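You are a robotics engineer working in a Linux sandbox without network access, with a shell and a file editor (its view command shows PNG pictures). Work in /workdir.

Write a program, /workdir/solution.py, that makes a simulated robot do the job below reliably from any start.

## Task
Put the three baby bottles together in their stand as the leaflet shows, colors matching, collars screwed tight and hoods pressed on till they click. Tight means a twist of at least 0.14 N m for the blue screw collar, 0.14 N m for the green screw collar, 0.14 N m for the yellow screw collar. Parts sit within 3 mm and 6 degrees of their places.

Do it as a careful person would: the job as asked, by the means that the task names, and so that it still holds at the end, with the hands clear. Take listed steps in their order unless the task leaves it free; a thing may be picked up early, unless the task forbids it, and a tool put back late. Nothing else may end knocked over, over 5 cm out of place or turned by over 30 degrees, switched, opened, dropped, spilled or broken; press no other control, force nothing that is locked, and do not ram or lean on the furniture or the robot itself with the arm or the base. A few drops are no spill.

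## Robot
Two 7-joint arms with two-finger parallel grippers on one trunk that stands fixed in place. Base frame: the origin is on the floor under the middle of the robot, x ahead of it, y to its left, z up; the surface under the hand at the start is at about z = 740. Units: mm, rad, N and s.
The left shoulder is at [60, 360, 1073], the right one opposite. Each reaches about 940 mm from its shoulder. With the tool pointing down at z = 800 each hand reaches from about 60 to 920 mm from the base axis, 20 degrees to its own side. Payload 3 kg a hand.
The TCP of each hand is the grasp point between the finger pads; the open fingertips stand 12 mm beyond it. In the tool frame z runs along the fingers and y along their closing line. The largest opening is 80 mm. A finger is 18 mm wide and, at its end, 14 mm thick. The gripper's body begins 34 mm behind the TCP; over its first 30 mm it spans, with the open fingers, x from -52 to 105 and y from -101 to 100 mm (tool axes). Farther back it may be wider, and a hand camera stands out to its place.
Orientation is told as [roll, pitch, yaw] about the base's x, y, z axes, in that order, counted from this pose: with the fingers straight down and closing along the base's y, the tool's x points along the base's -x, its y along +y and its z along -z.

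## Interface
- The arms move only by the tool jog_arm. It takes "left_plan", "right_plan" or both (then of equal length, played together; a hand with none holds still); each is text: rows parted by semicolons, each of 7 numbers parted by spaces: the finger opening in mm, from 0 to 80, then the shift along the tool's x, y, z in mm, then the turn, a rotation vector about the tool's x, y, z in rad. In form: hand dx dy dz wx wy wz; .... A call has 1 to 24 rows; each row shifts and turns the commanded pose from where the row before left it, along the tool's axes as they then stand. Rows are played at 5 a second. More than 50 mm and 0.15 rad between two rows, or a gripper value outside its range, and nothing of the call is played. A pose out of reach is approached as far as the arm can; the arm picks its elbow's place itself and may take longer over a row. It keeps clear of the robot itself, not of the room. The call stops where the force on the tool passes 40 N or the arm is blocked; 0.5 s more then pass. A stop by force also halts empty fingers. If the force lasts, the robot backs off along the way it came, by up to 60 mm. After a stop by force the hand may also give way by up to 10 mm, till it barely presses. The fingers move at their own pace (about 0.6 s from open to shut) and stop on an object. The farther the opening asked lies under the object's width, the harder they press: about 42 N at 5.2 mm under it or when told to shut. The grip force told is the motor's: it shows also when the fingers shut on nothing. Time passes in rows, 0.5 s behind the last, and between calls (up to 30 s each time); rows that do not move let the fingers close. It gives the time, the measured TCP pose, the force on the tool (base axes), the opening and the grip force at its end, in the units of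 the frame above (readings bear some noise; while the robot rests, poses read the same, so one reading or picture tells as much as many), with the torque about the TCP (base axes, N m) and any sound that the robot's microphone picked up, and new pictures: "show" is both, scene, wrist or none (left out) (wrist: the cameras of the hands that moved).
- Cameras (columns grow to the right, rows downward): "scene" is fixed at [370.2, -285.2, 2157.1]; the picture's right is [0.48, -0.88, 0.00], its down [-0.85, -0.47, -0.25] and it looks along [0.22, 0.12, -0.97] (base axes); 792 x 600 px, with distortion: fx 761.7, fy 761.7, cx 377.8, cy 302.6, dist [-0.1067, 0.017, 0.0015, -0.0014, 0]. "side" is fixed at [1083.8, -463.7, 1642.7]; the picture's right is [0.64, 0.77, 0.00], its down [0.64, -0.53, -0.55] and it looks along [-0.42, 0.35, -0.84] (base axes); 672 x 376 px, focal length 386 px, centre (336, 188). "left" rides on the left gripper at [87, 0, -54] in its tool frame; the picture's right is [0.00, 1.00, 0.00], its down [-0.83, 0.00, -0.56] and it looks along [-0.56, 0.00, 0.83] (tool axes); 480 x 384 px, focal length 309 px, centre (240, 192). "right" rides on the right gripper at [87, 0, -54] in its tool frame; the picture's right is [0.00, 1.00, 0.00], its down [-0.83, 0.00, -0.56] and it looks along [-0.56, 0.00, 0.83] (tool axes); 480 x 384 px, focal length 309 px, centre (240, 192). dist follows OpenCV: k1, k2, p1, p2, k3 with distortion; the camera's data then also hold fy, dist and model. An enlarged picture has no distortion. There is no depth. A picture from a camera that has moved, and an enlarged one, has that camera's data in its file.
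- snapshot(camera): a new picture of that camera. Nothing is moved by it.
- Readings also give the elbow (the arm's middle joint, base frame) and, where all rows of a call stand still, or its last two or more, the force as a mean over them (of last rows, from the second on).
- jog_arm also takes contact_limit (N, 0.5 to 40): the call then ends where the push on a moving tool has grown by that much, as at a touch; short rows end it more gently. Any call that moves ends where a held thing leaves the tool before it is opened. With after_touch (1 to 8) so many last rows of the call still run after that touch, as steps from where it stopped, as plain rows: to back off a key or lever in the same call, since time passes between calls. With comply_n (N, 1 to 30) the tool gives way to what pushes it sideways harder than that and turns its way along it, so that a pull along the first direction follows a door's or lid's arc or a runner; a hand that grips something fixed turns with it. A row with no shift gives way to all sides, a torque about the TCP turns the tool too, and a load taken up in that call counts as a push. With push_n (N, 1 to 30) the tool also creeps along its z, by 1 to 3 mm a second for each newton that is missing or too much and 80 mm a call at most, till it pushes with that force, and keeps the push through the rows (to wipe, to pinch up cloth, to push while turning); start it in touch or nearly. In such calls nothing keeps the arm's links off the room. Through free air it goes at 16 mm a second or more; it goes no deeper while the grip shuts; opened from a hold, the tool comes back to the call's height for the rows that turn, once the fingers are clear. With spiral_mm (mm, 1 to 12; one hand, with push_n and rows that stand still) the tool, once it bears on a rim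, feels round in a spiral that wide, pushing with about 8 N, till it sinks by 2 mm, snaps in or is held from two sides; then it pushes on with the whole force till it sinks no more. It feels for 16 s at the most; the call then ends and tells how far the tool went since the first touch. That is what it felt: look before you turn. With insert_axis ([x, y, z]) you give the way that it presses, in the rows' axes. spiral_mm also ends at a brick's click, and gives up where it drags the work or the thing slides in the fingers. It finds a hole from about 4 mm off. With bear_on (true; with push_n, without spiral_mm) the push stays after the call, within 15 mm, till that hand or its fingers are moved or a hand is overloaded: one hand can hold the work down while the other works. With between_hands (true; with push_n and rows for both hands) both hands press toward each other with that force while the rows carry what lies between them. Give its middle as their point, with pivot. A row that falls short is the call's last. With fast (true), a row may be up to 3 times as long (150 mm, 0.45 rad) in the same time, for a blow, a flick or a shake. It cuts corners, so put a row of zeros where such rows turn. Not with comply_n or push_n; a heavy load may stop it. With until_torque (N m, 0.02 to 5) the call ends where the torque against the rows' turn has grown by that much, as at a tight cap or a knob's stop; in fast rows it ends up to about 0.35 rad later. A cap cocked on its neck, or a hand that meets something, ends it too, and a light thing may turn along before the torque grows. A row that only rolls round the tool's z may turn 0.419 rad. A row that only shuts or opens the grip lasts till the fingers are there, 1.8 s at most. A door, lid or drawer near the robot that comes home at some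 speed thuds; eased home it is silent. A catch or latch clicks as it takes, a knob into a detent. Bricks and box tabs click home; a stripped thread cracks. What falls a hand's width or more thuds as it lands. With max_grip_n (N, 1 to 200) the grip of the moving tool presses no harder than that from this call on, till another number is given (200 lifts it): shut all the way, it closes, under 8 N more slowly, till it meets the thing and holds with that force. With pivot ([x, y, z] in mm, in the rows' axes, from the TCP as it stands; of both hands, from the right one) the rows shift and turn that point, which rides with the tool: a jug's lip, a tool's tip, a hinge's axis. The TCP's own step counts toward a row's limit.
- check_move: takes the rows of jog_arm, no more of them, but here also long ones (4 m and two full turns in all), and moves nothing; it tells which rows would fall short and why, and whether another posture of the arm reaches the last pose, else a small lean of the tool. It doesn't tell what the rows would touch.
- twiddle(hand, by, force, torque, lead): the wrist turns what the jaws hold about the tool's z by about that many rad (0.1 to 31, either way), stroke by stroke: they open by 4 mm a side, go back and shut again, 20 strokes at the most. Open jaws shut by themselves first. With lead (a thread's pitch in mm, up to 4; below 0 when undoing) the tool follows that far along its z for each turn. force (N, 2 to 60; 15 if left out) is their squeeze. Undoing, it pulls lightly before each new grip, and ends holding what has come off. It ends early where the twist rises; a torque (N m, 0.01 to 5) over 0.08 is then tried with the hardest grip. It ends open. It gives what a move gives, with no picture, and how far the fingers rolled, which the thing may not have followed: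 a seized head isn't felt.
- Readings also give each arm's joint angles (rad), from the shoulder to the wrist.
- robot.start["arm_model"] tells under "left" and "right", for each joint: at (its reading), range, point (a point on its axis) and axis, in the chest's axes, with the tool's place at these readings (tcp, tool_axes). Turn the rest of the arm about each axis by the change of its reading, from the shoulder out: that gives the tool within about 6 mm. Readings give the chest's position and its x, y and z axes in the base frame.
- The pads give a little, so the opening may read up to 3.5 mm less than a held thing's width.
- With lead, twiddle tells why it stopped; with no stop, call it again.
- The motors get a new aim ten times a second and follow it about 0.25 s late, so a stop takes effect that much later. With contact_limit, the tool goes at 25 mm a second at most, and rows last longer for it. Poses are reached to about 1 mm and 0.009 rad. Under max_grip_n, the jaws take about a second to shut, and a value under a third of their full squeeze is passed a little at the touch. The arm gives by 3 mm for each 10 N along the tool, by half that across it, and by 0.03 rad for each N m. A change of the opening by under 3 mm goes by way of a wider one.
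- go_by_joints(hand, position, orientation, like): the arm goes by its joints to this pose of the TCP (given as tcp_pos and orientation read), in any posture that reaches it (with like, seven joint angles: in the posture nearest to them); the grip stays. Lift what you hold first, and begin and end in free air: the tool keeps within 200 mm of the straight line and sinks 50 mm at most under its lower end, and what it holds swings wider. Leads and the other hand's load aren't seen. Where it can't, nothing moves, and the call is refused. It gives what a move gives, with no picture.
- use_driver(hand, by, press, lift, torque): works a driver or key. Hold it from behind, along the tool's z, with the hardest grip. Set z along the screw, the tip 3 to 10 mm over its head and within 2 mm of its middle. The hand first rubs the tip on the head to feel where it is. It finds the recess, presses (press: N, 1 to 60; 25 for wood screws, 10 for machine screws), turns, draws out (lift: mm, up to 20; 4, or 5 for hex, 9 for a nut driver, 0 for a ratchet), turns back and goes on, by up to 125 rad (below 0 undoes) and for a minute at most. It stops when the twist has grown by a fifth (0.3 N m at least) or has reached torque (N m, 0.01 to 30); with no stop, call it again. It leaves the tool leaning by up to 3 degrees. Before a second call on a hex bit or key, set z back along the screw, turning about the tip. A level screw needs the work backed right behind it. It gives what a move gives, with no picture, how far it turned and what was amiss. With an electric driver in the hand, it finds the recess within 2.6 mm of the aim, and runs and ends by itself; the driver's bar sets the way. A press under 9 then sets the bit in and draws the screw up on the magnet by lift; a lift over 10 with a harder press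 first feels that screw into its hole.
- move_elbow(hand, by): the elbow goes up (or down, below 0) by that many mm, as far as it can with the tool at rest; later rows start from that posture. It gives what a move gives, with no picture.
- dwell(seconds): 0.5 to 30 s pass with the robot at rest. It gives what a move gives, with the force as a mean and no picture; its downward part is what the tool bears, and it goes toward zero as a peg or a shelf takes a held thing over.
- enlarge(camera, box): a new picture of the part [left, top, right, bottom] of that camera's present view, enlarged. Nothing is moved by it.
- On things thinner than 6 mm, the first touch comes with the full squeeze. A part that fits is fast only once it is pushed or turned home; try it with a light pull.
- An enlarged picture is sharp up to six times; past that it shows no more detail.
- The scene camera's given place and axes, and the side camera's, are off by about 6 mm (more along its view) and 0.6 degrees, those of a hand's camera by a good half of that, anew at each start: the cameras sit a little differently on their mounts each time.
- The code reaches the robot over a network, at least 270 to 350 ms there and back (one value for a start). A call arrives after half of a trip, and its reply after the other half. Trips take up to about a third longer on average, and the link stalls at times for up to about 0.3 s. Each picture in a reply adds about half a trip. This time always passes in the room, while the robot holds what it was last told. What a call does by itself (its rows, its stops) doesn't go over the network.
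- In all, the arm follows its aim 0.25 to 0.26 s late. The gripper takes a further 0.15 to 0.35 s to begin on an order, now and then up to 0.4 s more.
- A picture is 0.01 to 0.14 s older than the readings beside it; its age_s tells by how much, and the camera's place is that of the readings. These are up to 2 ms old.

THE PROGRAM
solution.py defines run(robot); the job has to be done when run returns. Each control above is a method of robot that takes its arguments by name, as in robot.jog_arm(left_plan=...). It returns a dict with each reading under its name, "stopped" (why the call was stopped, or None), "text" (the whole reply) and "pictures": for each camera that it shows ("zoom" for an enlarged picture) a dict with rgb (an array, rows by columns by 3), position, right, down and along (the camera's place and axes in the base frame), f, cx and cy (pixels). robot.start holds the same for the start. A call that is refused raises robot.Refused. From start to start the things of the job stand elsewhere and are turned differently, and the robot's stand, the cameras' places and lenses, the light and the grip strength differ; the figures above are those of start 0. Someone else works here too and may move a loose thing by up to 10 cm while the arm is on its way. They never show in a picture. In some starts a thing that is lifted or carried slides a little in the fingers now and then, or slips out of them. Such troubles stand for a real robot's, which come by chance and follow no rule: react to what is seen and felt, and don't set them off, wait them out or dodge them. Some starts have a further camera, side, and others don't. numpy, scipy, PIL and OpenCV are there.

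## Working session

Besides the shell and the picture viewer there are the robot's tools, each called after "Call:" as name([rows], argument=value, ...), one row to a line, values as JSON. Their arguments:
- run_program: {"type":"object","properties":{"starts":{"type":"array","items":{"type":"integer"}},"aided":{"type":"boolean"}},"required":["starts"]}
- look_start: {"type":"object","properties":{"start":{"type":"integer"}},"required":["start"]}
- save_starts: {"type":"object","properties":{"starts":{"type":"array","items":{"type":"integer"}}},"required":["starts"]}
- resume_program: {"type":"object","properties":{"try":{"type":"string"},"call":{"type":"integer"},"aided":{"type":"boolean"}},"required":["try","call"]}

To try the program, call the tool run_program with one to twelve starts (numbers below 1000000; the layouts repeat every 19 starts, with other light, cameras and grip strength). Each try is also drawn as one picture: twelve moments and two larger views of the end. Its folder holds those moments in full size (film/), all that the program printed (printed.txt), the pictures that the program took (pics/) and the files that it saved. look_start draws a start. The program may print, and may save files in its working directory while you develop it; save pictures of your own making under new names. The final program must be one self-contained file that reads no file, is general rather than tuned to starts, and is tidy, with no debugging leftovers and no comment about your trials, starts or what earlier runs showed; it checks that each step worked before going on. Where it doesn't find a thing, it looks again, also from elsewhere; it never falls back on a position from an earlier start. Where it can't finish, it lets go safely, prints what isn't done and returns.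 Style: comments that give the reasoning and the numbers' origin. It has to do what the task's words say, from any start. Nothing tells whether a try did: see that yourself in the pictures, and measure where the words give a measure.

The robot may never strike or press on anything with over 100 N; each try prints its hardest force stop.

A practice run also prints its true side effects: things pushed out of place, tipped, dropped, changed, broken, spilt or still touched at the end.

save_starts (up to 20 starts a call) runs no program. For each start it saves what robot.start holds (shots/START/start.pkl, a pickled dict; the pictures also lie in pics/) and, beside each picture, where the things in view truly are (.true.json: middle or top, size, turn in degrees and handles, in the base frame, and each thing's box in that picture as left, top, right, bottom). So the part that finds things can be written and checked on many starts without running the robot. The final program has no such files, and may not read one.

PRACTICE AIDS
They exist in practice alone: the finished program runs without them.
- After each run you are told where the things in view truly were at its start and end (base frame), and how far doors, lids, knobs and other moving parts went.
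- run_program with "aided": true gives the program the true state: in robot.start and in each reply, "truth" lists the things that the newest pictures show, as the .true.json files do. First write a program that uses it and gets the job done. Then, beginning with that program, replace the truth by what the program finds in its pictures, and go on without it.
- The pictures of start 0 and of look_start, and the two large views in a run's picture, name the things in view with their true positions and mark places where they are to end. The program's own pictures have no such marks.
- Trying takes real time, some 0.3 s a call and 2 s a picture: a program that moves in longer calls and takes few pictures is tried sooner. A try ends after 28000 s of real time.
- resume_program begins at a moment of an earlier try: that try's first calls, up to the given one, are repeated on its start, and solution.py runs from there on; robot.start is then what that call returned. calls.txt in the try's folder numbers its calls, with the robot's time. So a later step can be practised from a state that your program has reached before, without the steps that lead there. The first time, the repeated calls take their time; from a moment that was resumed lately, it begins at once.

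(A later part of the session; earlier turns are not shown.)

```bash
cd /workdir; cat dev/hook.py dev/build.sh dev/v.sh dev/lg.py dev/sub.py dev/t_plan.py
```

```text
# ---------------- dev hook (never in the final program)
import pickle as _pk, time as _tm, traceback as _tb, sys as _sys, builtins as _bi
_F=open('full.txt','w'); _N=[0]
def _w(*a): _bi.print(*a,file=_F,flush=True)
def note(*a): _w('     ',*a)
def print(*a): _w(*a); _bi.print(f'#{_N[0]}',*a)
def _nm(n): return n.replace('baby ','').replace('screw ','').replace('bottle h','h').replace('bottle n','n')
class _Spy:
    def __init__(s, robot):
        s.r=robot; s.start=robot.start; s.Refused=robot.Refused; s.log=[s.pack('start',{},robot.start)]; s.n=0; s.seen=[]; s.last=robot.start; s.tr(robot.start,False)
    def pack(s,name,kw,r):
        r=dict(r); r['pictures']={c:{**p,'rgb':cv2.imencode('.png',p['rgb'])[1]} for c,p in r.get('pictures',{}).items()}
        return name,kw,r
    def tr(s,r,pr=True):
        out=[]; free=list(range(len(s.seen))); T=r.get('truth') or []
        pairs=sorted((np.abs(s.seen[i][1]-[*t['centre'],t['tilt']]).max(),k,i) for k,t in enumerate(T) for i in free if s.seen[i][0]==t['name'])
        done=set()
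        for d,k,i in pairs:
            if k in done or i not in free: continue
            t=T[k]
            if 'nipple' in t['name'] and d>5 and sum('nipple' in x[0] for x in s.seen)<3: continue
            done.add(k); free.remove(i); v=np.array([*t['centre'],t['tilt']])
            if d>1.5:
                txt=f"{_nm(t['name'])} {[int(c) for c in t['centre']]} t{t['tilt']:.0f}"+(f" y{t['yaw']:.0f}" if 'stand' in t['name'] else '')
                out.append(txt)
                if d>9 and pr and all(np.linalg.norm(v[:3]-s.last[h+'_tcp_pos'])>(110 if 'stand' in t['name'] else 55) for h in ('left','right')): print('EVENT',[int(c) for c in s.seen[i][1]],'->',txt)
                s.seen[i][1]=v
        for k,t in enumerate(T):
            if k not in done: s.seen.append([t['name'],np.array([*t['centre'],t['tilt']])])
        if out and pr: _w('   T:',' | '.join(out))
    def __getattr__(s,name):
        def call(**kw):
            r=getattr(s.r,name)(**kw); s.n+=1; _N[0]=s.n; s.log.append(s.pack(name,kw,r))
            if 'left_tcp_pos' in r: s.last=r
            if name=='jog_arm':
                for h in ('left','right'):
                    if h+'_plan' not in kw: continue
                    extra=[l for l in r['text'].split('\n') if not l.startswith(('left_','right_','chest','clock','left joints allow','right joints allow')) and l!=r['stopped']]
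                    o={k:v for k,v in kw.items() if 'plan' not in k}
                    _w(f"#{s.n} t={r['clock']} {_sys._getframe(2).f_code.co_name}/{_sys._getframe(3).f_code.co_name} {h[0]} n={kw[h+'_plan'].count(';')+1} {o or ''} p={r[h+'_tcp_pos']} o={r[h+'_orientation']} F={r[h+'_contact_force']} Tz={r[h+'_torque'][2]} w={r[h+'_width']}",extra or '',('STOP '+r['stopped'][:210]) if r['stopped'] else '')
            else: _w(f"#{s.n} {name} {kw}", r['text'][:200] if name=='check_move' else '')
            s.tr(r)
            return r
        return call
_run=run
def run(robot):
    spy=_Spy(robot); t0=_tm.process_time(); w0=_tm.time()
    try: _run(spy)
    except Exception: print(_tb.format_exc()[-900:])
    finally:
        _pk.dump(spy.log,open('log.pkl','wb')); print('cpu',round(_tm.process_time()-t0),'wall',round(_tm.time()-w0))
#!/bin/bash
# build.sh        -> dev build with spy ; build.sh final -> plain
cd /workdir; cat src/*.py > solution.py
if [ "$1" != final ]; then cat dev/hook.py "$@" >> solution.py; else sed -i '/^ *note(.*)$/d' solution.py; fi
python3 -m py_compile solution.py && wc -l solution.py
#!/bin/bash
# v.sh RUN_START from to [width]: compact view of full.txt between call numbers, e.g. v.sh 19_4 10 50
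d=/workdir/runs/$(printf %03d $((10#${1%_*})))_start${1#*_}
awk -v a=${2:-0} -v b=${3:-99999} '/^#/{n=substr($1,2)+0} n>=a&&n<=b' $d/full.txt | sed "s/ snapshot {'camera': '\(.\)[a-z]*'}/ pic \1/; s/{'contact_limit': \([0-9]*\)}/cl\1/; s/'//g; s/, /,/g; s/stopped in row \([0-9]*\) ([a-z]* hand): the/r\1/; s/; the commanded pose.*//; s/ on the tool changed by as much as was asked//; s/ \+$//; s/  */ /g; s/ t=[0-9.]*//; s/max_grip_n/g/" | tr '\n' '~' | sed 's/~ T:/ |/g' | tr '~' '\n' | cut -c1-${4:-220}
import sys; sys.path.insert(0,'/workdir/dev')
from load import *
import numpy as np,cv2
from scipy.spatial.transform import Rotation as Rot
np.set_printoptions(precision=2,suppress=True,linewidth=200)
def getlog(n):
    a,_,b=str(n).partition('_'); L=pickle.load(open(glob.glob(f'/workdir/runs/{int(a):03d}_start{b or "*"}')[0]+'/log.pkl','rb'))
    for _,_,r in L:
        for p in r['pictures'].values(): p['rgb']=cv2.imdecode(p['rgb'],1)
    return L
class Replay:
    """feeds the recorded replies; stops where the calls differ in kind"""
    class End(Exception): pass
    class Refused(Exception): pass
    def __init__(s,L,upto=1e9): s.L=L; s.start=L[0][2]; s.n=0; s.upto=upto
    def __getattr__(s,name):
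        def call(**kw):
            s.n+=1
            if s.n>=len(s.L) or s.n>s.upto or s.L[s.n][0]!=name or set(kw)!=set(s.L[s.n][1]): raise Replay.End(s.n)
            return s.L[s.n][2]
        return call
def overlay(S,v,th,reach=3,size=380,gain=1.3):
    p,n,q,N=S.find_edges(v,th,reach); c,_=S.contour(v,th); c=v.project(th.place(c))
    lo=c.min(0)-12; sz=(c.max(0)-lo+12).max(); k=size/sz
    im=cv2.warpAffine(np.uint8(v.rgb[...,::-1]),np.array([[k,0,-k*lo[0]],[0,k,-k*lo[1]]]),(size,size),flags=cv2.INTER_CUBIC)
    im=np.uint8(np.clip(im*gain,0,255))
    for a in c: cv2.circle(im,tuple(np.int32((a-lo)*k+.5)),1,(0,0,255),-1)
    for a in q: cv2.circle(im,tuple(np.int32((a-lo)*k+.5)),1,(255,255,255),-1)
    return im
def grid(ims,cols):
    while len(ims)%cols: ims.append(np.zeros_like(ims[0]))
    cv2.imwrite('/workdir/dev/sheet.png',np.vstack([np.hstack(ims[i:i+cols]) for i in range(0,len(ims),cols)]))
def sub(p,*pairs):
    p='/workdir/src/'+p; s=open(p).read()
    for a,b in zip(pairs[::2],pairs[1::2]):
        assert s.count(a)==1,(p,a,s.count(a)); s=s.replace(a,b)
    open(p,'w').write(s)
# offline: run the planning only, with true places and teleporting parts
import sys; sys.path.insert(0,'/workdir/dev')
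from load import *; from lay import truth
import numpy as np
S=load()
LEAF={0:(936,5,2),1:(928,-168,0),2:(980,-100,12),3:(842,-84,5),4:(900,-108,-8.5),5:(896,-124,1),6:(978,-131,9),7:(970,-103,-14),8:(1000,61,3),9:(909,11,11),10:(896,74,14),11:(953,-50,3),12:(900,-133,13),13:(889,76,-16),14:(940,-31,0),15:(918,-49,13.5),16:(894,-40,15),17:(855,-64,-2),18:(949,106,11)}
def things(s):
    T=[]
    for t in truth(s):
        n=t['name']; p=np.array([*t['centre'][:2],740.])
        if 'stand' in n:
            a=np.radians(t['yaw'])
            for i,c in enumerate(S.COLOURS): T.append(S.Thing('ring',c,p+[(i-1)*76*np.cos(a),(i-1)*76*np.sin(a),6]))
        elif 'leaflet' not in n and 'brush' not in n:
            kind='bottle' if 'baby bottle' in n else n.split()[-1]
            T.append(S.Thing(kind,'amber' if kind=='nipple' else n.split()[0],p))
    return T
class Fake:
    def __init__(s,st): s.start=st
class J(S.Job):
    ev=None
    def survey(s): pass
    def go(s,arm,pose,opening=None):
        if opening is not None: arm.opening=opening
        S.route(arm,pose,s.obstacles()); arm.aim=arm.pose=pose
    def park(s,arm): pass
    def see_stand(s,arm): return None
    def pick(s,arm,part,tilts=(0.,)):
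        pose,c,t=S.best_grip(arm,part,s.table.obstacles([part]),tilts); s.ev.append(f'{part.colour[0]}{part.kind[0].upper()}{arm.side[0]}'+(f' t{t}' if t else '')+(f' c{c:.0f}' if c>5 else ''))
        s.go(arm,pose.shifted(70*S.UP)); arm.held=pose.take(part); s.table.loose.remove(part)
    def check_grip(s,*a): pass
    def lower(s,arm,foot,yaw,entry): arm.pose=arm.aim=S.placing(arm.held,foot,yaw); s.ev[-1]+=f'->{int(foot[0])},{int(foot[1])}'; return 0
    def let_go(s,arm,kind): arm.held=None
    def close_on(s,arm,grip,part,*a,**k): arm.pose=arm.aim=grip
    def mount(s,kind,colour):
        arm=s.fetch(kind,colour); foot=s.table.seated(kind,colour).foot
        pose,_=s.over_stack(arm,colour,lambda:[S.placing(arm.held,foot,y) for y in S.yaws(arm,foot)],S.HANDLING[kind].width+14,60)
        s.table.stacks[colour].append(s.table.seated(kind,colour)); arm.held=None
    def screw(s,c): pass
S.Arm.look=lambda s:None; S.Table.notice=lambda s,v:s.loose
def feel(a,goal,*k): J.ev.append(f'STAND {(goal.position-a.pose.position)[:2].round()} {goal.yaw-a.pose.yaw:.2f} lean{np.linalg.norm(goal.lean):.2f}'); a.pose=a.aim=goal
S.Arm.feel=feel
S.print=lambda *a: None if a[0].startswith('Done') else print('   ',*a)
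if __name__=='__main__':
  for s in map(int,sys.argv[1:]) if sys.argv[1:] else range(19):
    j=J(Fake(pickle.load(open(f'/workdir/shots/{s}/start.pkl','rb')))); J.ev=[]; t0=time.time()
    T=things(s); x,y,a=LEAF[s]; j.table=S.Table(T,S.Leaflet(np.array([x,y,740.]),np.radians(a)))
    try: j.work()
    except Exception as e: print('    FAIL',repr(e))
    print(s,len(T),f'{time.time()-t0:.0f}s','; '.join(e for e in J.ev if len(e)>3))
```

```bash
cd /workdir; sed -n 335,352p src/60_job.py; grep -n "CHORE screw\|CHORE put the .* collar\|While" runs/021_start1/full.txt | head -30; grep -n "CHORE\|While" runs/021_start2/full.txt | head -40
```

```text
            taker.move([take.drawn_back(150), take.drawn_back(60)])
            if taker.approach(np.zeros(3), take.position, 25, 1.0, part.axis):
                raise Trouble(f"the {taker.side} hand met something as it took over the {part}")
            taker.grip(0, CARRY_GRIP)
            if taker.width < EMPTY:
                raise Trouble(f"the {taker.side} hand missed the {part}")
            taker.held, giver.held = centred(taker.pose.take(part), True), None
        finally:
            idle, busy = (giver, taker) if taker.held else (taker, giver)
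            idle.release()
            idle.move([idle.aim.drawn_back(150)])
            for arm in (idle, busy):
                arm.move([leaning(arm.aim)[0]])
        return taker

    # ---- getting within reach

    def workers(self, ring, least=LEAST_RESERVE + 1):
288:      CHORE put the blue bottle's collar in place
328:      CHORE screw the blue collar tight
422:      CHORE put the green bottle's collar in place
488:      CHORE screw the green collar tight
581:      CHORE put the yellow bottle's collar in place
613:      CHORE screw the yellow collar tight
1:      CHORE find the stand and the parts
39:      CHORE calibrate the right camera
47:      CHORE calibrate the left camera
56:      CHORE bring out the nipple
90:      CHORE put the blue bottle's bottle in place
121:      CHORE check the blue bottle
126:      CHORE put the green bottle's bottle in place
152:      CHORE check the green bottle
157:      CHORE put the yellow bottle's bottle in place
184:      CHORE check the yellow bottle
189:      CHORE put the blue bottle's nipple in place
218:      CHORE check the blue bottle
223:      CHORE put the green bottle's nipple in place
254:      CHORE check the green bottle
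259:      CHORE put the yellow bottle's nipple in place
315:      CHORE check the yellow bottle
320:      CHORE put the blue bottle's collar in place
376:      CHORE check the blue bottle
381:      CHORE screw the blue collar tight
452:      CHORE put the green bottle's collar in place
484:      CHORE check the green bottle
489:      CHORE screw the green collar tight
560:      CHORE put the yellow bottle's collar in place
588:While trying to put the yellow bottle's collar in place: the yellow collar came to rest 4 mm over its place.
591:      CHORE put down the yellow collar
595:While trying to put down the yellow collar: the right arm was stopped in row 20 (right hand): the force on the tool passed its limit at 40 N (the readings are from after the stop); the commanded pose is now the measured one.
598:      CHORE put down the yellow collar
601:While trying to put down the yellow collar: the right arm was stopped in row 3 (right hand): the force on the tool passed its limit at 46 N (the readings are from after the stop); the commanded pose is now the measured one.
604:      CHORE put down the yellow collar
607:While trying to put down the yellow collar: the right arm was stopped in row 3 (right hand): the force on the tool passed its limit at 40 N (the readings are from after the stop); the commanded pose is now the measured one.
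610:      CHORE put down the yellow collar
613:While trying to put down the yellow collar: the right arm was stopped in row 3 (right hand): the force on the tool passed its limit at 44 N (the readings are from after the stop); the commanded pose is now the measured one.
617:      CHORE put down the yellow collar
620:While trying to put down the yellow collar: the right arm fell short of its goal.
624:      CHORE put down the yellow collar
627:While trying to put down the yellow collar: the right arm was stopped in row 3 (right hand): the force on the tool passed its limit at 41 N (the readings are from after the stop); the commanded pose is now the measured one.
630:      CHORE put down the yellow collar
632:While trying to put down the yellow collar: the right arm fell short of its goal.
635:      CHORE put down the yellow collar
638:While trying to put down the yellow collar: the right arm was stopped in row 2 (right hand): the force on the tool passed its limit at 41 N (the readings are from after the stop); the commanded pose is now the measured one.
```

```bash
cd /workdir; awk '/CHORE put the .* collar/{f=1} f' runs/021_start1/full.txt | grep -v "snapshot\|stand {" | sed "s/{'contact_limit': \([0-9]*\)}/cl\1/; s/'//g; s/, /,/g; s/stopped in row \([0-9]*\) ([a-z]* hand): the/r\1/; s/; the commanded pose.*//; s/ on the tool changed by as much as was asked//; s/ t=[0-9.]*//; s/max_grip_n/g/; s/  */ /g" | grep "CHORE\|inspect\|short\|spiral\|push_n\|T:\|held\|grip \[" | cut -c1-200 | head -130
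```

```text
 CHORE put the blue bottles collar in place
 held [ 0.9 -0.8 14.1] [-1. 0.8 0. ] 0.82
 T: blue collar [593,-353,763] t0
 T: blue collar [694,-46,929] t0
 grip [-2.29,-0.12,2.05,0.0,-0.02] [0.88]
 grip [-0.51] [0.85]
 inspect blue bottle [-0.03 1.3 0. 0. 0. 0. 0. ] [0.77] 1.0
 T: blue collar [696,-47,913] t0
 T: blue collar [696,-46,907] t0
 T: blue collar [695,-45,902] t0
 T: blue collar [696,-47,867] t14
 short 8.2 [-0.4 -0.1 -0.9]
#182 mount/work r n=3 {push_n: 6,spiral_mm: 3} p=[698.9,-44.9,864.2] o=[0.004,0.005,0.789] F=[0.2,-0.2,1.6] Tz=0.01 w=47.1 [the right tool went since the first touch: [2.7,2.2,-6.3]] STOP stopped in r
 T: blue bottle [696,-47,801] t4 | nipple [700,-44,870] t4 | blue collar [699,-45,859] t4
 spiral -0.4 [-0.21 -0.29 5.41]
 T: blue bottle [696,-47,803] t4 | nipple [700,-44,872] t4 | blue collar [699,-45,861] t4
 T: blue bottle [693,-49,800] t0 | blue collar [693,-49,858] t0 | nipple [693,-49,869] t0
 CHORE check the blue bottle
 inspect blue collar [ 0.09 -0.32 0.03 -0.07 -2.26 -0. 0.01] [0.77 1. ] 0.7
 CHORE screw the blue collar tight
 inspect blue collar [ 0.05 -0.21 -0.12 -0.03 -1.26 0.01 0. ] [0.77 1. ] 0.6
 T: blue collar [694,-47,858] t1 | nipple [694,-46,869] t1
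#194 screw/work r n=4 {push_n: 10} p=[694.4,-46.9,865.9] o=[-0.002,0.0,2.758] F=[-3.0,-2.7,10.4] Tz=0.05 w=46.0 
#195 screw/work r n=16 {push_n: 10,until_torque: 0.24} p=[694.6,-47.4,863.6] o=[-0.005,-0.002,-1.241] F=[-2.5,-2.1,9.5] Tz=0.0 w=46.0 
 T: blue bottle [694,-47,800] t0 | blue collar [695,-47,856] t0
 inspect blue collar [ 0.16 0.72 -0.16 -0.05 -1.64 0.02 0. ] [0.78 1. ] 1.3
 T: nipple [695,-44,869] t1 | blue collar [695,-45,857] t1
#206 screw/work r n=4 {push_n: 10} p=[696.6,-46.2,866.2] o=[-0.012,0.003,2.756] F=[-1.4,-1.5,8.8] Tz=0.03 w=47.1 
#207 screw/work r n=16 {push_n: 10,until_torque: 0.24} p=[695.7,-46.3,863.6] o=[-0.005,0.004,-1.241] F=[-3.9,-3.4,10.7] Tz=0.03 w=46.7 
 T: nipple [696,-46,869] t1 | blue collar [696,-47,854] t1
 inspect blue collar [ 0.53 0.03 -0.01 -0.15 -2.16 0.01 -0. ] [0.76 1. ] 1.6
#219 screw/work r n=4 {push_n: 28} p=[697.9,-46.5,862.6] o=[-0.019,-0.004,1.555] F=[-4.7,-3.3,26.2] Tz=0.02 w=45.9 
 T: blue bottle [696,-47,800] t2 | blue collar [698,-46,855] t2 | nipple [699,-46,869] t2
#220 screw/work r n=22 {push_n: 28,until_torque: 0.24} p=[699.3,-45.7,856.4] o=[-0.005,-0.021,-0.046] F=[-3.9,-1.6,28.7] Tz=0.08 w=46.0 
 T: green bottle [693,-124,801] t3 | nipple [690,-123,870] t3
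 T: blue collar [696,-47,854] t1 | nipple [696,-46,869] t1 | green bottle [696,-124,800] t0 | nipple [697,-124,869] t0
 T: blue bottle [695,-47,800] t0
 inspect blue collar [-0.14 -0.11 -0.1 -0.1 -0.62 0.01 -0. ] [0.75 1. ] 1.4
#233 screw/work r n=4 {push_n: 28} p=[697.1,-46.3,862.9] o=[0.007,-0.007,1.557] F=[-5.0,-3.6,27.7] Tz=0.02 w=46.0 
 T: nipple [698,-46,869] t1
#234 screw/work r n=22 {push_n: 28,until_torque: 0.24} p=[698.8,-46.7,862.0] o=[0.007,-0.003,-0.038] F=[-4.3,-2.6,29.2] Tz=-0.02 w=46.0 
 T: blue bottle [697,-47,800] t2 | nipple [700,-46,869] t2 | blue collar [699,-46,853] t2
 T: nipple [697,-47,869] t1 | blue collar [696,-47,853] t1
 T: blue bottle [695,-47,800] t0 | nipple [695,-47,869] t0
 inspect blue collar [-0.16 0.04 -0.09 -0.04 -0.9 0.02 0. ] [0.77 1. ] 1.4
#245 screw/work r n=4 {push_n: 28} p=[697.0,-45.7,855.8] o=[0.009,-0.003,1.559] F=[-2.8,-2.1,20.4] Tz=0.0 w=45.7 
 T: nipple [698,-47,869] t2
#246 screw/work r n=22 {push_n: 28,until_torque: 0.24} p=[698.2,-45.6,855.8] o=[-0.007,0.002,0.817] F=[-0.9,-0.6,4.1] Tz=0.0 w=45.9 STOP r10 torque grew by the amount asked
 T: blue bottle [697,-46,800] t1 | nipple [698,-199,869] t0 | blue collar [698,-46,853] t1
 T: yellow bottle [697,-199,800] t0
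 T: nipple [697,-47,869] t0 | blue collar [696,-46,852] t0
 inspect blue collar [ 0.3 0.13 -0.08 -0.03 -0.32 0.02 -0.01] [0.76 1. ] 1.7
 CHORE put the green bottles collar in place
 held [ 0.7 0.4 14. ] [-0.2 0.6 0. ] 0.87
 T: green collar [811,196,762] t0
 T: green collar [676,111,818] t0
 grip [-0.87,0.07,1.11,-0.0,-0.0] [0.96]
 grip [-0.58] [0.97]
 T: green collar [677,113,768] t0
 T: green collar [677,111,763] t0
 T: green collar [676,111,750] t0
 T: green collar [676,111,748] t0
 held [-0.6 -0.3 15.5] [-0.1 0.1 0. ] 0.88
 T: green collar [675,111,764] t0
 T: green collar [698,-123,931] t0
 grip [-0.55,0.14,0.51,-0.0,-0.01] [0.98]
 grip [0.01] [0.98]
 inspect green bottle [-0.61 0.62 0. 0. 0. 0. 0. ] [0.79] 0.8
 T: green collar [697,-122,914] t0
 T: green collar [697,-122,907] t0
 T: green collar [698,-123,902] t0
 T: green collar [698,-122,863] t2
 short 4.5 [ 0.39 -0.7 3.01]
#284 mount/work r n=3 {push_n: 6,spiral_mm: 3} p=[697.8,-120.3,863.8] o=[0.0,0.002,0.831] F=[-0.5,-3.1,6.6] Tz=-0.01 w=46.3 [the right tool went since the first touch: [-0.5,1.8,-1.2]] 
 T: green bottle [697,-121,800] t2 | nipple [698,-119,869] t2 | green collar [698,-120,858] t2
 spiral -1.7 [-0.57 -0.39 5.72]
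 T: green bottle [697,-123,800] t0 | nipple [696,-122,869] t0 | green collar [697,-123,858] t0
 CHORE check the green bottle
 inspect green collar [-0.31 0.52 0.01 -0.09 -1.95 -0.01 0. ] [0.8 1. ] 1.1
 CHORE screw the green collar tight
 inspect green collar [ 0.09 0.19 0.04 -0.1 -1.64 -0. -0.01] [0.77 1. ] 1.3
#298 screw/work r n=4 {push_n: 10} p=[698.5,-121.5,866.2] o=[-0.005,-0.002,2.681] F=[-1.9,-1.3,11.1] Tz=0.01 w=47.3 
 T: nipple [698,-121,869] t1
#299 screw/work r n=16 {push_n: 10,until_torque: 0.24} p=[698.5,-121.7,863.0] o=[0.005,0.011,-1.319] F=[-1.1,-1.7,10.7] Tz=0.0 w=47.3 
 T: green collar [699,-122,856] t1
 T: green collar [697,-121,856] t1
 T: nipple [696,-122,869] t0
 inspect green collar [-0.17 0.06 -0. -0.07 -1.76 0. -0.01] [0.76 1. ] 1.3
#310 screw/work r n=4 {push_n: 10} p=[698.0,-121.8,863.7] o=[0.005,0.005,2.655] F=[-1.3,-0.6,9.7] Tz=-0.01 w=45.7 
#311 screw/work r n=16 {push_n: 10,until_torque: 0.24} p=[697.6,-121.8,861.6] o=[-0.003,-0.009,-1.344] F=[-1.3,-1.3,10.2] Tz=0.03 w=45.7 
 T: green collar [698,-122,854] t0
 inspect green collar [ 0.44 0.06 -0.01 -0.09 -1.82 0.01 -0. ] [0.8 1. ] 1.5
#322 screw/work r n=4 {push_n: 28} p=[699.0,-119.9,862.9] o=[0.003,-0.005,1.457] F=[-7.0,-2.6,26.0] Tz=0.0 w=46.8 
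 T: nipple [698,-121,869] t1
#323 screw/work r n=22 {push_n: 28,until_torque: 0.24} p=[701.1,-122.0,862.1] o=[0.0,-0.005,-0.143] F=[-4.8,-4.8,27.7] Tz=0.01 w=46.8 
 T: green bottle [699,-122,800] t1 | green collar [700,-122,853] t1
 T: green collar [697,-121,853] t0
 inspect green collar [ 0.11 0.13 -0.05 -0.08 -0.73 0. -0.01] [0.79 1. ] 1.7
 T: green collar [699,-122,854] t0
#335 screw/work r n=4 {push_n: 28} p=[699.7,-120.9,862.3] o=[0.007,-0.007,1.461] F=[-7.1,-3.0,26.8] Tz=0.02 w=47.1 
 T: bottle stand [698,-123,754] t0 y-89
#336 screw/work r n=22 {push_n: 28,until_torque: 0.24} p=[701.6,-121.9,861.8] o=[0.0,-0.003,-0.138] F=[-4.0,-3.7,27.3] Tz=0.03 w=47.1 
 T: green collar [701,-122,853] t1 | nipple [701,-122,869] t1
 T: green collar [699,-122,853] t0 | nipple [698,-122,869] t0
 inspect green collar [ 0.02 0.01 -0. -0.09 -0.85 0. -0. ] [0.78 1. ] 1.7
 T: green bottle [697,-122,800] t0 | nipple [696,-122,869] t0 | green collar [697,-122,853] t0
#347 screw/work r n=4 {push_n: 28} p=[698.4,-120.3,861.3] o=[0.011,-0.011,1.459] F=[-4.8,-2.5,26.5] Tz=0.02 w=46.9 
#348 screw/work r n=22 {push_n: 28,until_torque: 0.24} p=[699.7,-119.1,860.3] o=[0.021,-0.005,-0.01] F=[-0.7,0.3,4.3] Tz=0.05 w=47.0 STOP r20 torque grew by the amount asked
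 T: nipple [699,-46,869] t0 | green bottle [699,-121,801] t2 | blue collar [698,-46,852] t0 | green collar [700,-119,853] t2 | nipple [700,-118,870] t2
 T: green bottle [698,-123,800] t0 | green collar [698,-123,852] t0 | nipple [697,-123,869] t0
 inspect green collar [-0.16 -0.73 -0. -0.09 -0.78 0. -0.01] [0.79 1. ] 1.0
 CHORE put the yellow bottles collar in place
 held [ 0.4 -0.5 14.8] [-0.7 -0.8 0. ] 0.64
 T: yellow collar [785,-352,764] t0
 T: yellow collar [699,-198,931] t0
 grip [-1.04,0.08,1.27,-0.0,-0.01] [0.77]
 grip [-0.52] [0.79]
 inspect yellow bottle [-0.34 0.62 0. 0. 0. 0. 0. ] [0.52] 0.7
 T: yellow collar [699,-198,912] t0
 T: yellow collar [699,-198,862] t0
 T: nipple [700,-198,869] t1 | yellow bottle [699,-198,800] t1 | yellow collar [700,-198,858] t1
 short -0.5 [-0.6 0.4 0.4]
 T: nipple [698,-199,869] t0 | yellow collar [698,-199,858] t0
 CHORE check the yellow bottle
 inspect yellow collar [-0. 0.02 0.02 -0.06 -1.78 -0.01 0.01] [0.55 1. ] 0.7
 CHORE screw the yellow collar tight
 inspect yellow collar [ 0.01 -0.01 0.01 -0.07 -1.55 0. 0. ] [0.69 1. ] 0.7
#377 screw/work r n=4 {push_n: 10} p=[698.9,-198.5,865.8] o=[-0.002,0.01,2.552] F=[-1.6,-1.0,10.1] Tz=0.01 w=47.4 
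#378 screw/work r n=16 {push_n: 10,until_torque: 0.24} p=[699.0,-198.0,863.3] o=[0.005,-0.004,-1.44] F=[-1.6,-1.5,9.7] Tz=0.01 w=47.4 
 T: yellow collar [699,-198,856] t0
```

```bash
cd /workdir; dev/v.sh 21_1 379 404 260 | grep -v "pic\|stand {"; grep -h "until_torque" runs/01[2-9]*/full.txt runs/021*/full.txt | grep -o "push_n.\{0,4\}.*" | sed "s/'//g; s/, /,/g; s/stopped in row \([0-9]*\) ([a-z]* hand): the/r\1/; s/; the commanded pose.*//" | grep -v "push_n: 10" | cut -c1-220 | head -80
```

```text
#379 release/let_go r n=2 p=[698.4,-198.3,863.5] o=[0.003,-0.003,-1.449] F=[0.3,-0.6,0.0] Tz=-0.01 w=47.4
#380 grip/release r n=1 {g: 200} p=[698.4,-198.4,863.5] o=[0.003,-0.003,-1.449] F=[1.0,-0.7,-0.5] Tz=-0.03 w=61.1
#381 move/let_go r n=4 p=[698.0,-198.6,889.7] o=[0.003,-0.003,-1.449] F=[0.8,0.2,0.8] Tz=-0.01 w=61.1
#382 roll/screw r n=8 p=[698.2,-198.0,890.6] o=[-0.003,0.005,0.876] F=[-0.5,-0.4,0.9] Tz=0.01 w=61.1
#383 move/go r n=6 p=[697.5,-198.4,895.0] o=[0.005,0.004,0.875] F=[-0.9,0.0,0.8] Tz=0.0 w=61.1
 inspect yellow collar [-0.01 0.09 -0.01 -0.09 -1.83 -0. -0.01] [0.7 1. ] 0.8
#385 roll/screw r n=7 p=[697.9,-198.8,894.3] o=[-0.002,-0.007,2.541] F=[0.4,0.1,-0.6] Tz=0.0 w=61.1
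#386 feel/approach r n=3 cl4 p=[698.8,-198.2,884.7] o=[-0.002,-0.007,2.539] F=[-0.7,0.6,0.4] Tz=-0.02 w=61.1
#387 feel/approach r n=9 cl4 p=[699.1,-197.8,864.8] o=[-0.002,-0.007,2.541] F=[-0.4,0.2,-0.1] Tz=-0.02 w=61.1
#388 grip/close_on r n=1 {g: 200} p=[699.4,-197.9,865.2] o=[-0.002,-0.003,2.541] F=[-0.4,-0.2,2.8] Tz=-0.05 w=46.4 | nipple [700,-198,869] t1
#389 screw/work r n=4 {push_n: 10} p=[700.1,-197.6,865.0] o=[0.0,-0.002,2.541] F=[-1.8,-0.7,9.0] Tz=-0.03 w=46.4
#390 screw/work r n=16 {push_n: 10,until_torque: 0.24} p=[699.7,-198.3,862.9] o=[-0.011,0.002,-1.459] F=[-3.0,1.1,9.7] Tz=0.02 w=46.4 | yellow collar [699,-198,854] t0
#391 release/let_go r n=2 p=[699.3,-198.1,863.2] o=[-0.009,0.002,-1.459] F=[-0.5,-0.8,0.6] Tz=0.02 w=46.4
#392 grip/release r n=1 {g: 200} p=[699.3,-198.1,863.1] o=[-0.009,0.002,-1.459] F=[0.4,-0.2,0.4] Tz=-0.01 w=60.4
#393 move/let_go r n=4 p=[699.1,-197.7,892.7] o=[-0.009,0.002,-1.459] F=[-0.5,0.6,0.1] Tz=0.0 w=60.4
#394 roll/screw r n=8 p=[698.8,-197.9,891.2] o=[0.005,0.005,0.889] F=[-0.9,0.6,-0.3] Tz=0.0 w=60.4
#395 move/go r n=6 p=[697.8,-198.3,892.8] o=[-0.007,-0.002,0.886] F=[-0.2,-0.2,0.5] Tz=0.03 w=61.7
 inspect yellow collar [ 0.83 -0.12 -0.02 -0.03 -1.76 -0. -0.01] [0.74 1. ] 1.0
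#397 roll/screw r n=4 p=[697.6,-197.8,893.0] o=[-0.007,0.002,1.351] F=[-0.1,0.3,1.1] Tz=0.01 w=61.7
#398 feel/approach r n=4 cl4 p=[700.7,-198.6,882.7] o=[-0.007,0.002,1.351] F=[-0.2,-0.5,-0.2] Tz=-0.01 w=61.7
#399 feel/approach r n=3 cl4 p=[700.0,-197.6,876.6] o=[-0.007,0.002,1.351] F=[0.4,0.7,0.8] Tz=0.02 w=61.7
#400 feel/approach r n=7 cl4 p=[701.3,-197.8,863.9] o=[-0.007,0.002,1.351] F=[0.1,0.9,0.0] Tz=0.0 w=61.7
#401 grip/close_on r n=1 {g: 200} p=[701.3,-197.8,864.0] o=[-0.009,0.002,1.351] F=[-0.7,0.0,0.2] Tz=-0.02 w=47.1 | nipple [702,-199,869] t1 | yellow collar [701,-199,855] t1
#402 screw/work r n=4 {push_n: 28} p=[703.8,-197.0,861.9] o=[-0.024,-0.005,1.351] F=[-3.5,0.2,26.3] Tz=-0.02 w=47.4 | nipple [705,-198,869] t2 | yellow bottle [702,-198,800] t2 | yellow collar [704,-198,855] t2
#403 screw/work r n=22 {push_n: 28,until_torque: 0.24} p=[705.6,-198.5,857.1] o=[-0.005,-0.019,0.084] F=[-1.5,-1.2,3.5] Tz=-0.05 w=47.4 STOP r18 torque grew by the amount asked | nipple [696,-121,869] t1
#404 release/let_go r n=2 p=[704.9,-198.9,857.0] o=[-0.002,-0.019,0.084] F=[0.2,0.7,0.0] Tz=0.01 w=47.4 | nipple [703,-200,870] t2
push_n: 28,until_torque: 0.24} p=[786.9,111.0,860.7] o=[-0.021,-0.03,-0.534] F=[-2.4,-0.6,2.8] Tz=0.06 w=45.5  STOP r10 torque grew by the amount asked
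push_n: 28,until_torque: 0.24} p=[784.3,34.0,861.9] o=[-0.005,-0.023,-0.637] F=[-2.0,0.0,4.1] Tz=0.02 w=46.7  STOP r10 torque grew by the amount asked
push_n: 28,until_torque: 0.24} p=[779.4,-38.3,861.6] o=[0.002,-0.007,0.805] F=[-1.3,-0.7,3.5] Tz=-0.01 w=45.5  STOP r11 torque grew by the amount asked
push_n: 28,until_torque: 0.24} p=[701.1,-120.2,859.4] o=[0.002,-0.007,0.626] F=[-0.6,-0.7,-0.1] Tz=0.0 w=46.2  STOP r12 torque grew by the amount asked
push_n: 28,until_torque: 0.24} p=[703.9,-196.3,859.6] o=[0.002,-0.01,0.482] F=[-0.8,-0.9,-0.3] Tz=0.03 w=45.9  STOP r13 torque grew by the amount asked
push_n: 28,until_torque: 0.24} p=[732.6,27.8,863.2] o=[-0.016,-0.037,-0.573] F=[-1.6,0.1,3.3] Tz=0.02 w=46.6  STOP r9 torque grew by the amount asked
push_n: 28,until_torque: 0.24} p=[714.7,-40.4,863.0] o=[-0.01,-0.024,0.962] F=[-1.5,-0.5,2.3] Tz=0.01 w=45.8  STOP r8 torque grew by the amount asked
push_n: 28,until_torque: 0.24} p=[696.3,-113.5,862.3] o=[-0.011,-0.025,0.805] F=[-1.7,-1.6,3.8] Tz=0.02 w=46.8  STOP r9 torque grew by the amount asked
push_n: 28,until_torque: 0.24} p=[765.3,-35.4,861.9] o=[0.004,-0.01,0.948] F=[-1.9,-1.0,3.0] Tz=0.01 w=46.5  STOP r8 torque grew by the amount asked
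push_n: 28,until_torque: 0.24} p=[748.7,-109.6,861.3] o=[0.007,-0.004,0.663] F=[0.0,-0.3,3.1] Tz=0.0 w=45.6  STOP r12 torque grew by the amount asked
push_n: 28,until_torque: 0.24} p=[730.5,-185.2,861.0] o=[0.007,-0.007,0.733] F=[-1.2,-0.3,3.5] Tz=-0.01 w=47.0  STOP r9 torque grew by the amount asked
push_n: 28,until_torque: 0.24} p=[708.3,-98.9,861.6] o=[0.0,-0.009,0.85] F=[-2.1,-0.9,4.0] Tz=0.03 w=45.6 [hardest press of base,trunk or arm so far: 47 N,stops so far: 8] STOP r9 torque grew by the amount asked
push_n: 28,until_torque: 0.24} p=[821.6,112.0,862.3] o=[0.0,-0.018,-0.499] F=[-1.3,-0.2,3.1] Tz=0.03 w=46.5  STOP r10 torque grew by the amount asked
push_n: 28,until_torque: 0.24} p=[699.3,-45.7,856.4] o=[-0.005,-0.021,-0.046] F=[-3.9,-1.6,28.7] Tz=0.08 w=46.0  
push_n: 28,until_torque: 0.24} p=[698.8,-46.7,862.0] o=[0.007,-0.003,-0.038] F=[-4.3,-2.6,29.2] Tz=-0.02 w=46.0  
push_n: 28,until_torque: 0.24} p=[698.2,-45.6,855.8] o=[-0.007,0.002,0.817] F=[-0.9,-0.6,4.1] Tz=0.0 w=45.9  STOP r10 torque grew by the amount asked
push_n: 28,until_torque: 0.24} p=[701.1,-122.0,862.1] o=[0.0,-0.005,-0.143] F=[-4.8,-4.8,27.7] Tz=0.01 w=46.8  
push_n: 28,until_torque: 0.24} p=[701.6,-121.9,861.8] o=[0.0,-0.003,-0.138] F=[-4.0,-3.7,27.3] Tz=0.03 w=47.1  
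push_n: 28,until_torque: 0.24} p=[699.7,-119.1,860.3] o=[0.021,-0.005,-0.01] F=[-0.7,0.3,4.3] Tz=0.05 w=47.0  STOP r20 torque grew by the amount asked
push_n: 28,until_torque: 0.24} p=[705.6,-198.5,857.1] o=[-0.005,-0.019,0.084] F=[-1.5,-1.2,3.5] Tz=-0.05 w=47.4  STOP r18 torque grew by the amount asked
push_n: 28,until_torque: 0.24} p=[763.7,38.8,861.1] o=[-0.021,-0.023,-0.478] F=[-0.7,-0.6,3.7] Tz=-0.02 w=46.3  STOP r8 torque grew by the amount asked
push_n: 28,until_torque: 0.24} p=[759.9,-30.5,861.3] o=[-0.009,-0.011,0.953] F=[-2.1,0.2,3.1] Tz=0.03 w=45.8  STOP r8 torque grew by the amount asked
push_n: 28,until_torque: 0.24} p=[793.6,-84.5,861.6] o=[0.003,-0.016,0.958] F=[-0.9,-0.8,3.9] Tz=-0.02 w=47.0  STOP r7 torque grew by the amount asked
```

```bash
cd /workdir; ls runs; cat dev/e5.py | head -60; cat dev/e6.py | head -60
```

```text
002_start0
003_start13
004_start13
005_start13
006_start13
007_start13
008_start13
009_start13
010_start13
011_start13
012_start13
013_start13
014_start13
015_start13
016_start13
017_start13
018_start0
018_start1
018_start2
018_start3
018_start4
018_start5
018_start6
018_start7
019_start0
019_start1
019_start2
019_start3
019_start4
019_start5
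019_start6
019_start7
020_start13
020_start3
020_start4
020_start7
021_start0
021_start1
021_start2
021_start6
def run(robot):
    b=Bot(robot); h='right'
    Z=[0,0,0,0,0,0,0]
    b.w[h]=0
    N=['yellow b','yellow s','stand']
    c=[704.5,-57.5]
    b.upd(robot.twiddle(hand=h,by=6.3,force=25,lead=3)); b.rep(h,'twiddle'); b.tr(N)
    b.w[h]=56
    b.go(h,[*c,875],Rtool(.9),w=56)
    b.grip(h,43)
    b.fine(h,[*c,875],n=2)
    robot.enlarge(camera='right',box=[130,190,350,384])
    b.go(h,[*c,862],step=2,contact_limit=4)
    b.jog(h,[[43,0,0,0,0,0,0]]*3,push_n=8)
    b.grip(h,0,max_grip_n=200)
    robot.enlarge(camera='right',box=[130,190,350,384])
    b.jog(h,[Z]*6,push_n=30); b.tr(N)
    for tq in (.05,.1,.15,.2,.25,.3,.35):
        b.jog(h,[[0,0,0,0,0,0,.04]]*12,push_n=30,until_torque=tq,tag=f'tq{tq}')
        b.tr(N)
        b.dw(h,3)
    for tq in (.1,.15,.2,.25):
        b.jog(h,[[0,0,0,0,0,0,-.04]]*8,push_n=30,until_torque=tq,tag=f'tq-{tq}')
        b.tr(N)
        b.dw(h,3)
def run(robot):
    b=Bot(robot); h='right'
    Z=[0,0,0,0,0,0,0]
    b.w[h]=0
    N=['yellow b','yellow s','stand']
    c=[706.5,-55.3]
    for k in range(2):
        b.jog(h,[[50,0,0,0,0,0,0]]*3+[[50,0,0,-8,0,0,0]]*2)
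        b.go(h,[*c,880],Rtool(.9),w=43)
        b.fine(h,[*c,877],n=2)
        b.jog(h,[[43,0,0,0,0,0,0]]*6,push_n=8)
        b.grip(h,0,max_grip_n=200)
        b.jog(h,[Z]*6,push_n=30); b.tr(N)
        if k==0: b.jog(h,[[0,0,0,0,0,0,.2]]*14,push_n=30); b.tr(N)
    for tq in (.05,.1,.15,.2,.25,.3,.35):
        b.jog(h,[[0,0,0,0,0,0,.04]]*10,push_n=30,until_torque=tq,tag=f'tq{tq}')
        b.tr(N)
        b.dw(h,3)
    for tq in (.1,.15,.2,.25,.3):
        b.jog(h,[[0,0,0,0,0,0,-.04]]*8,push_n=30,until_torque=tq,tag=f'tq-{tq}')
        b.tr(N)
        b.dw(h,3)
```

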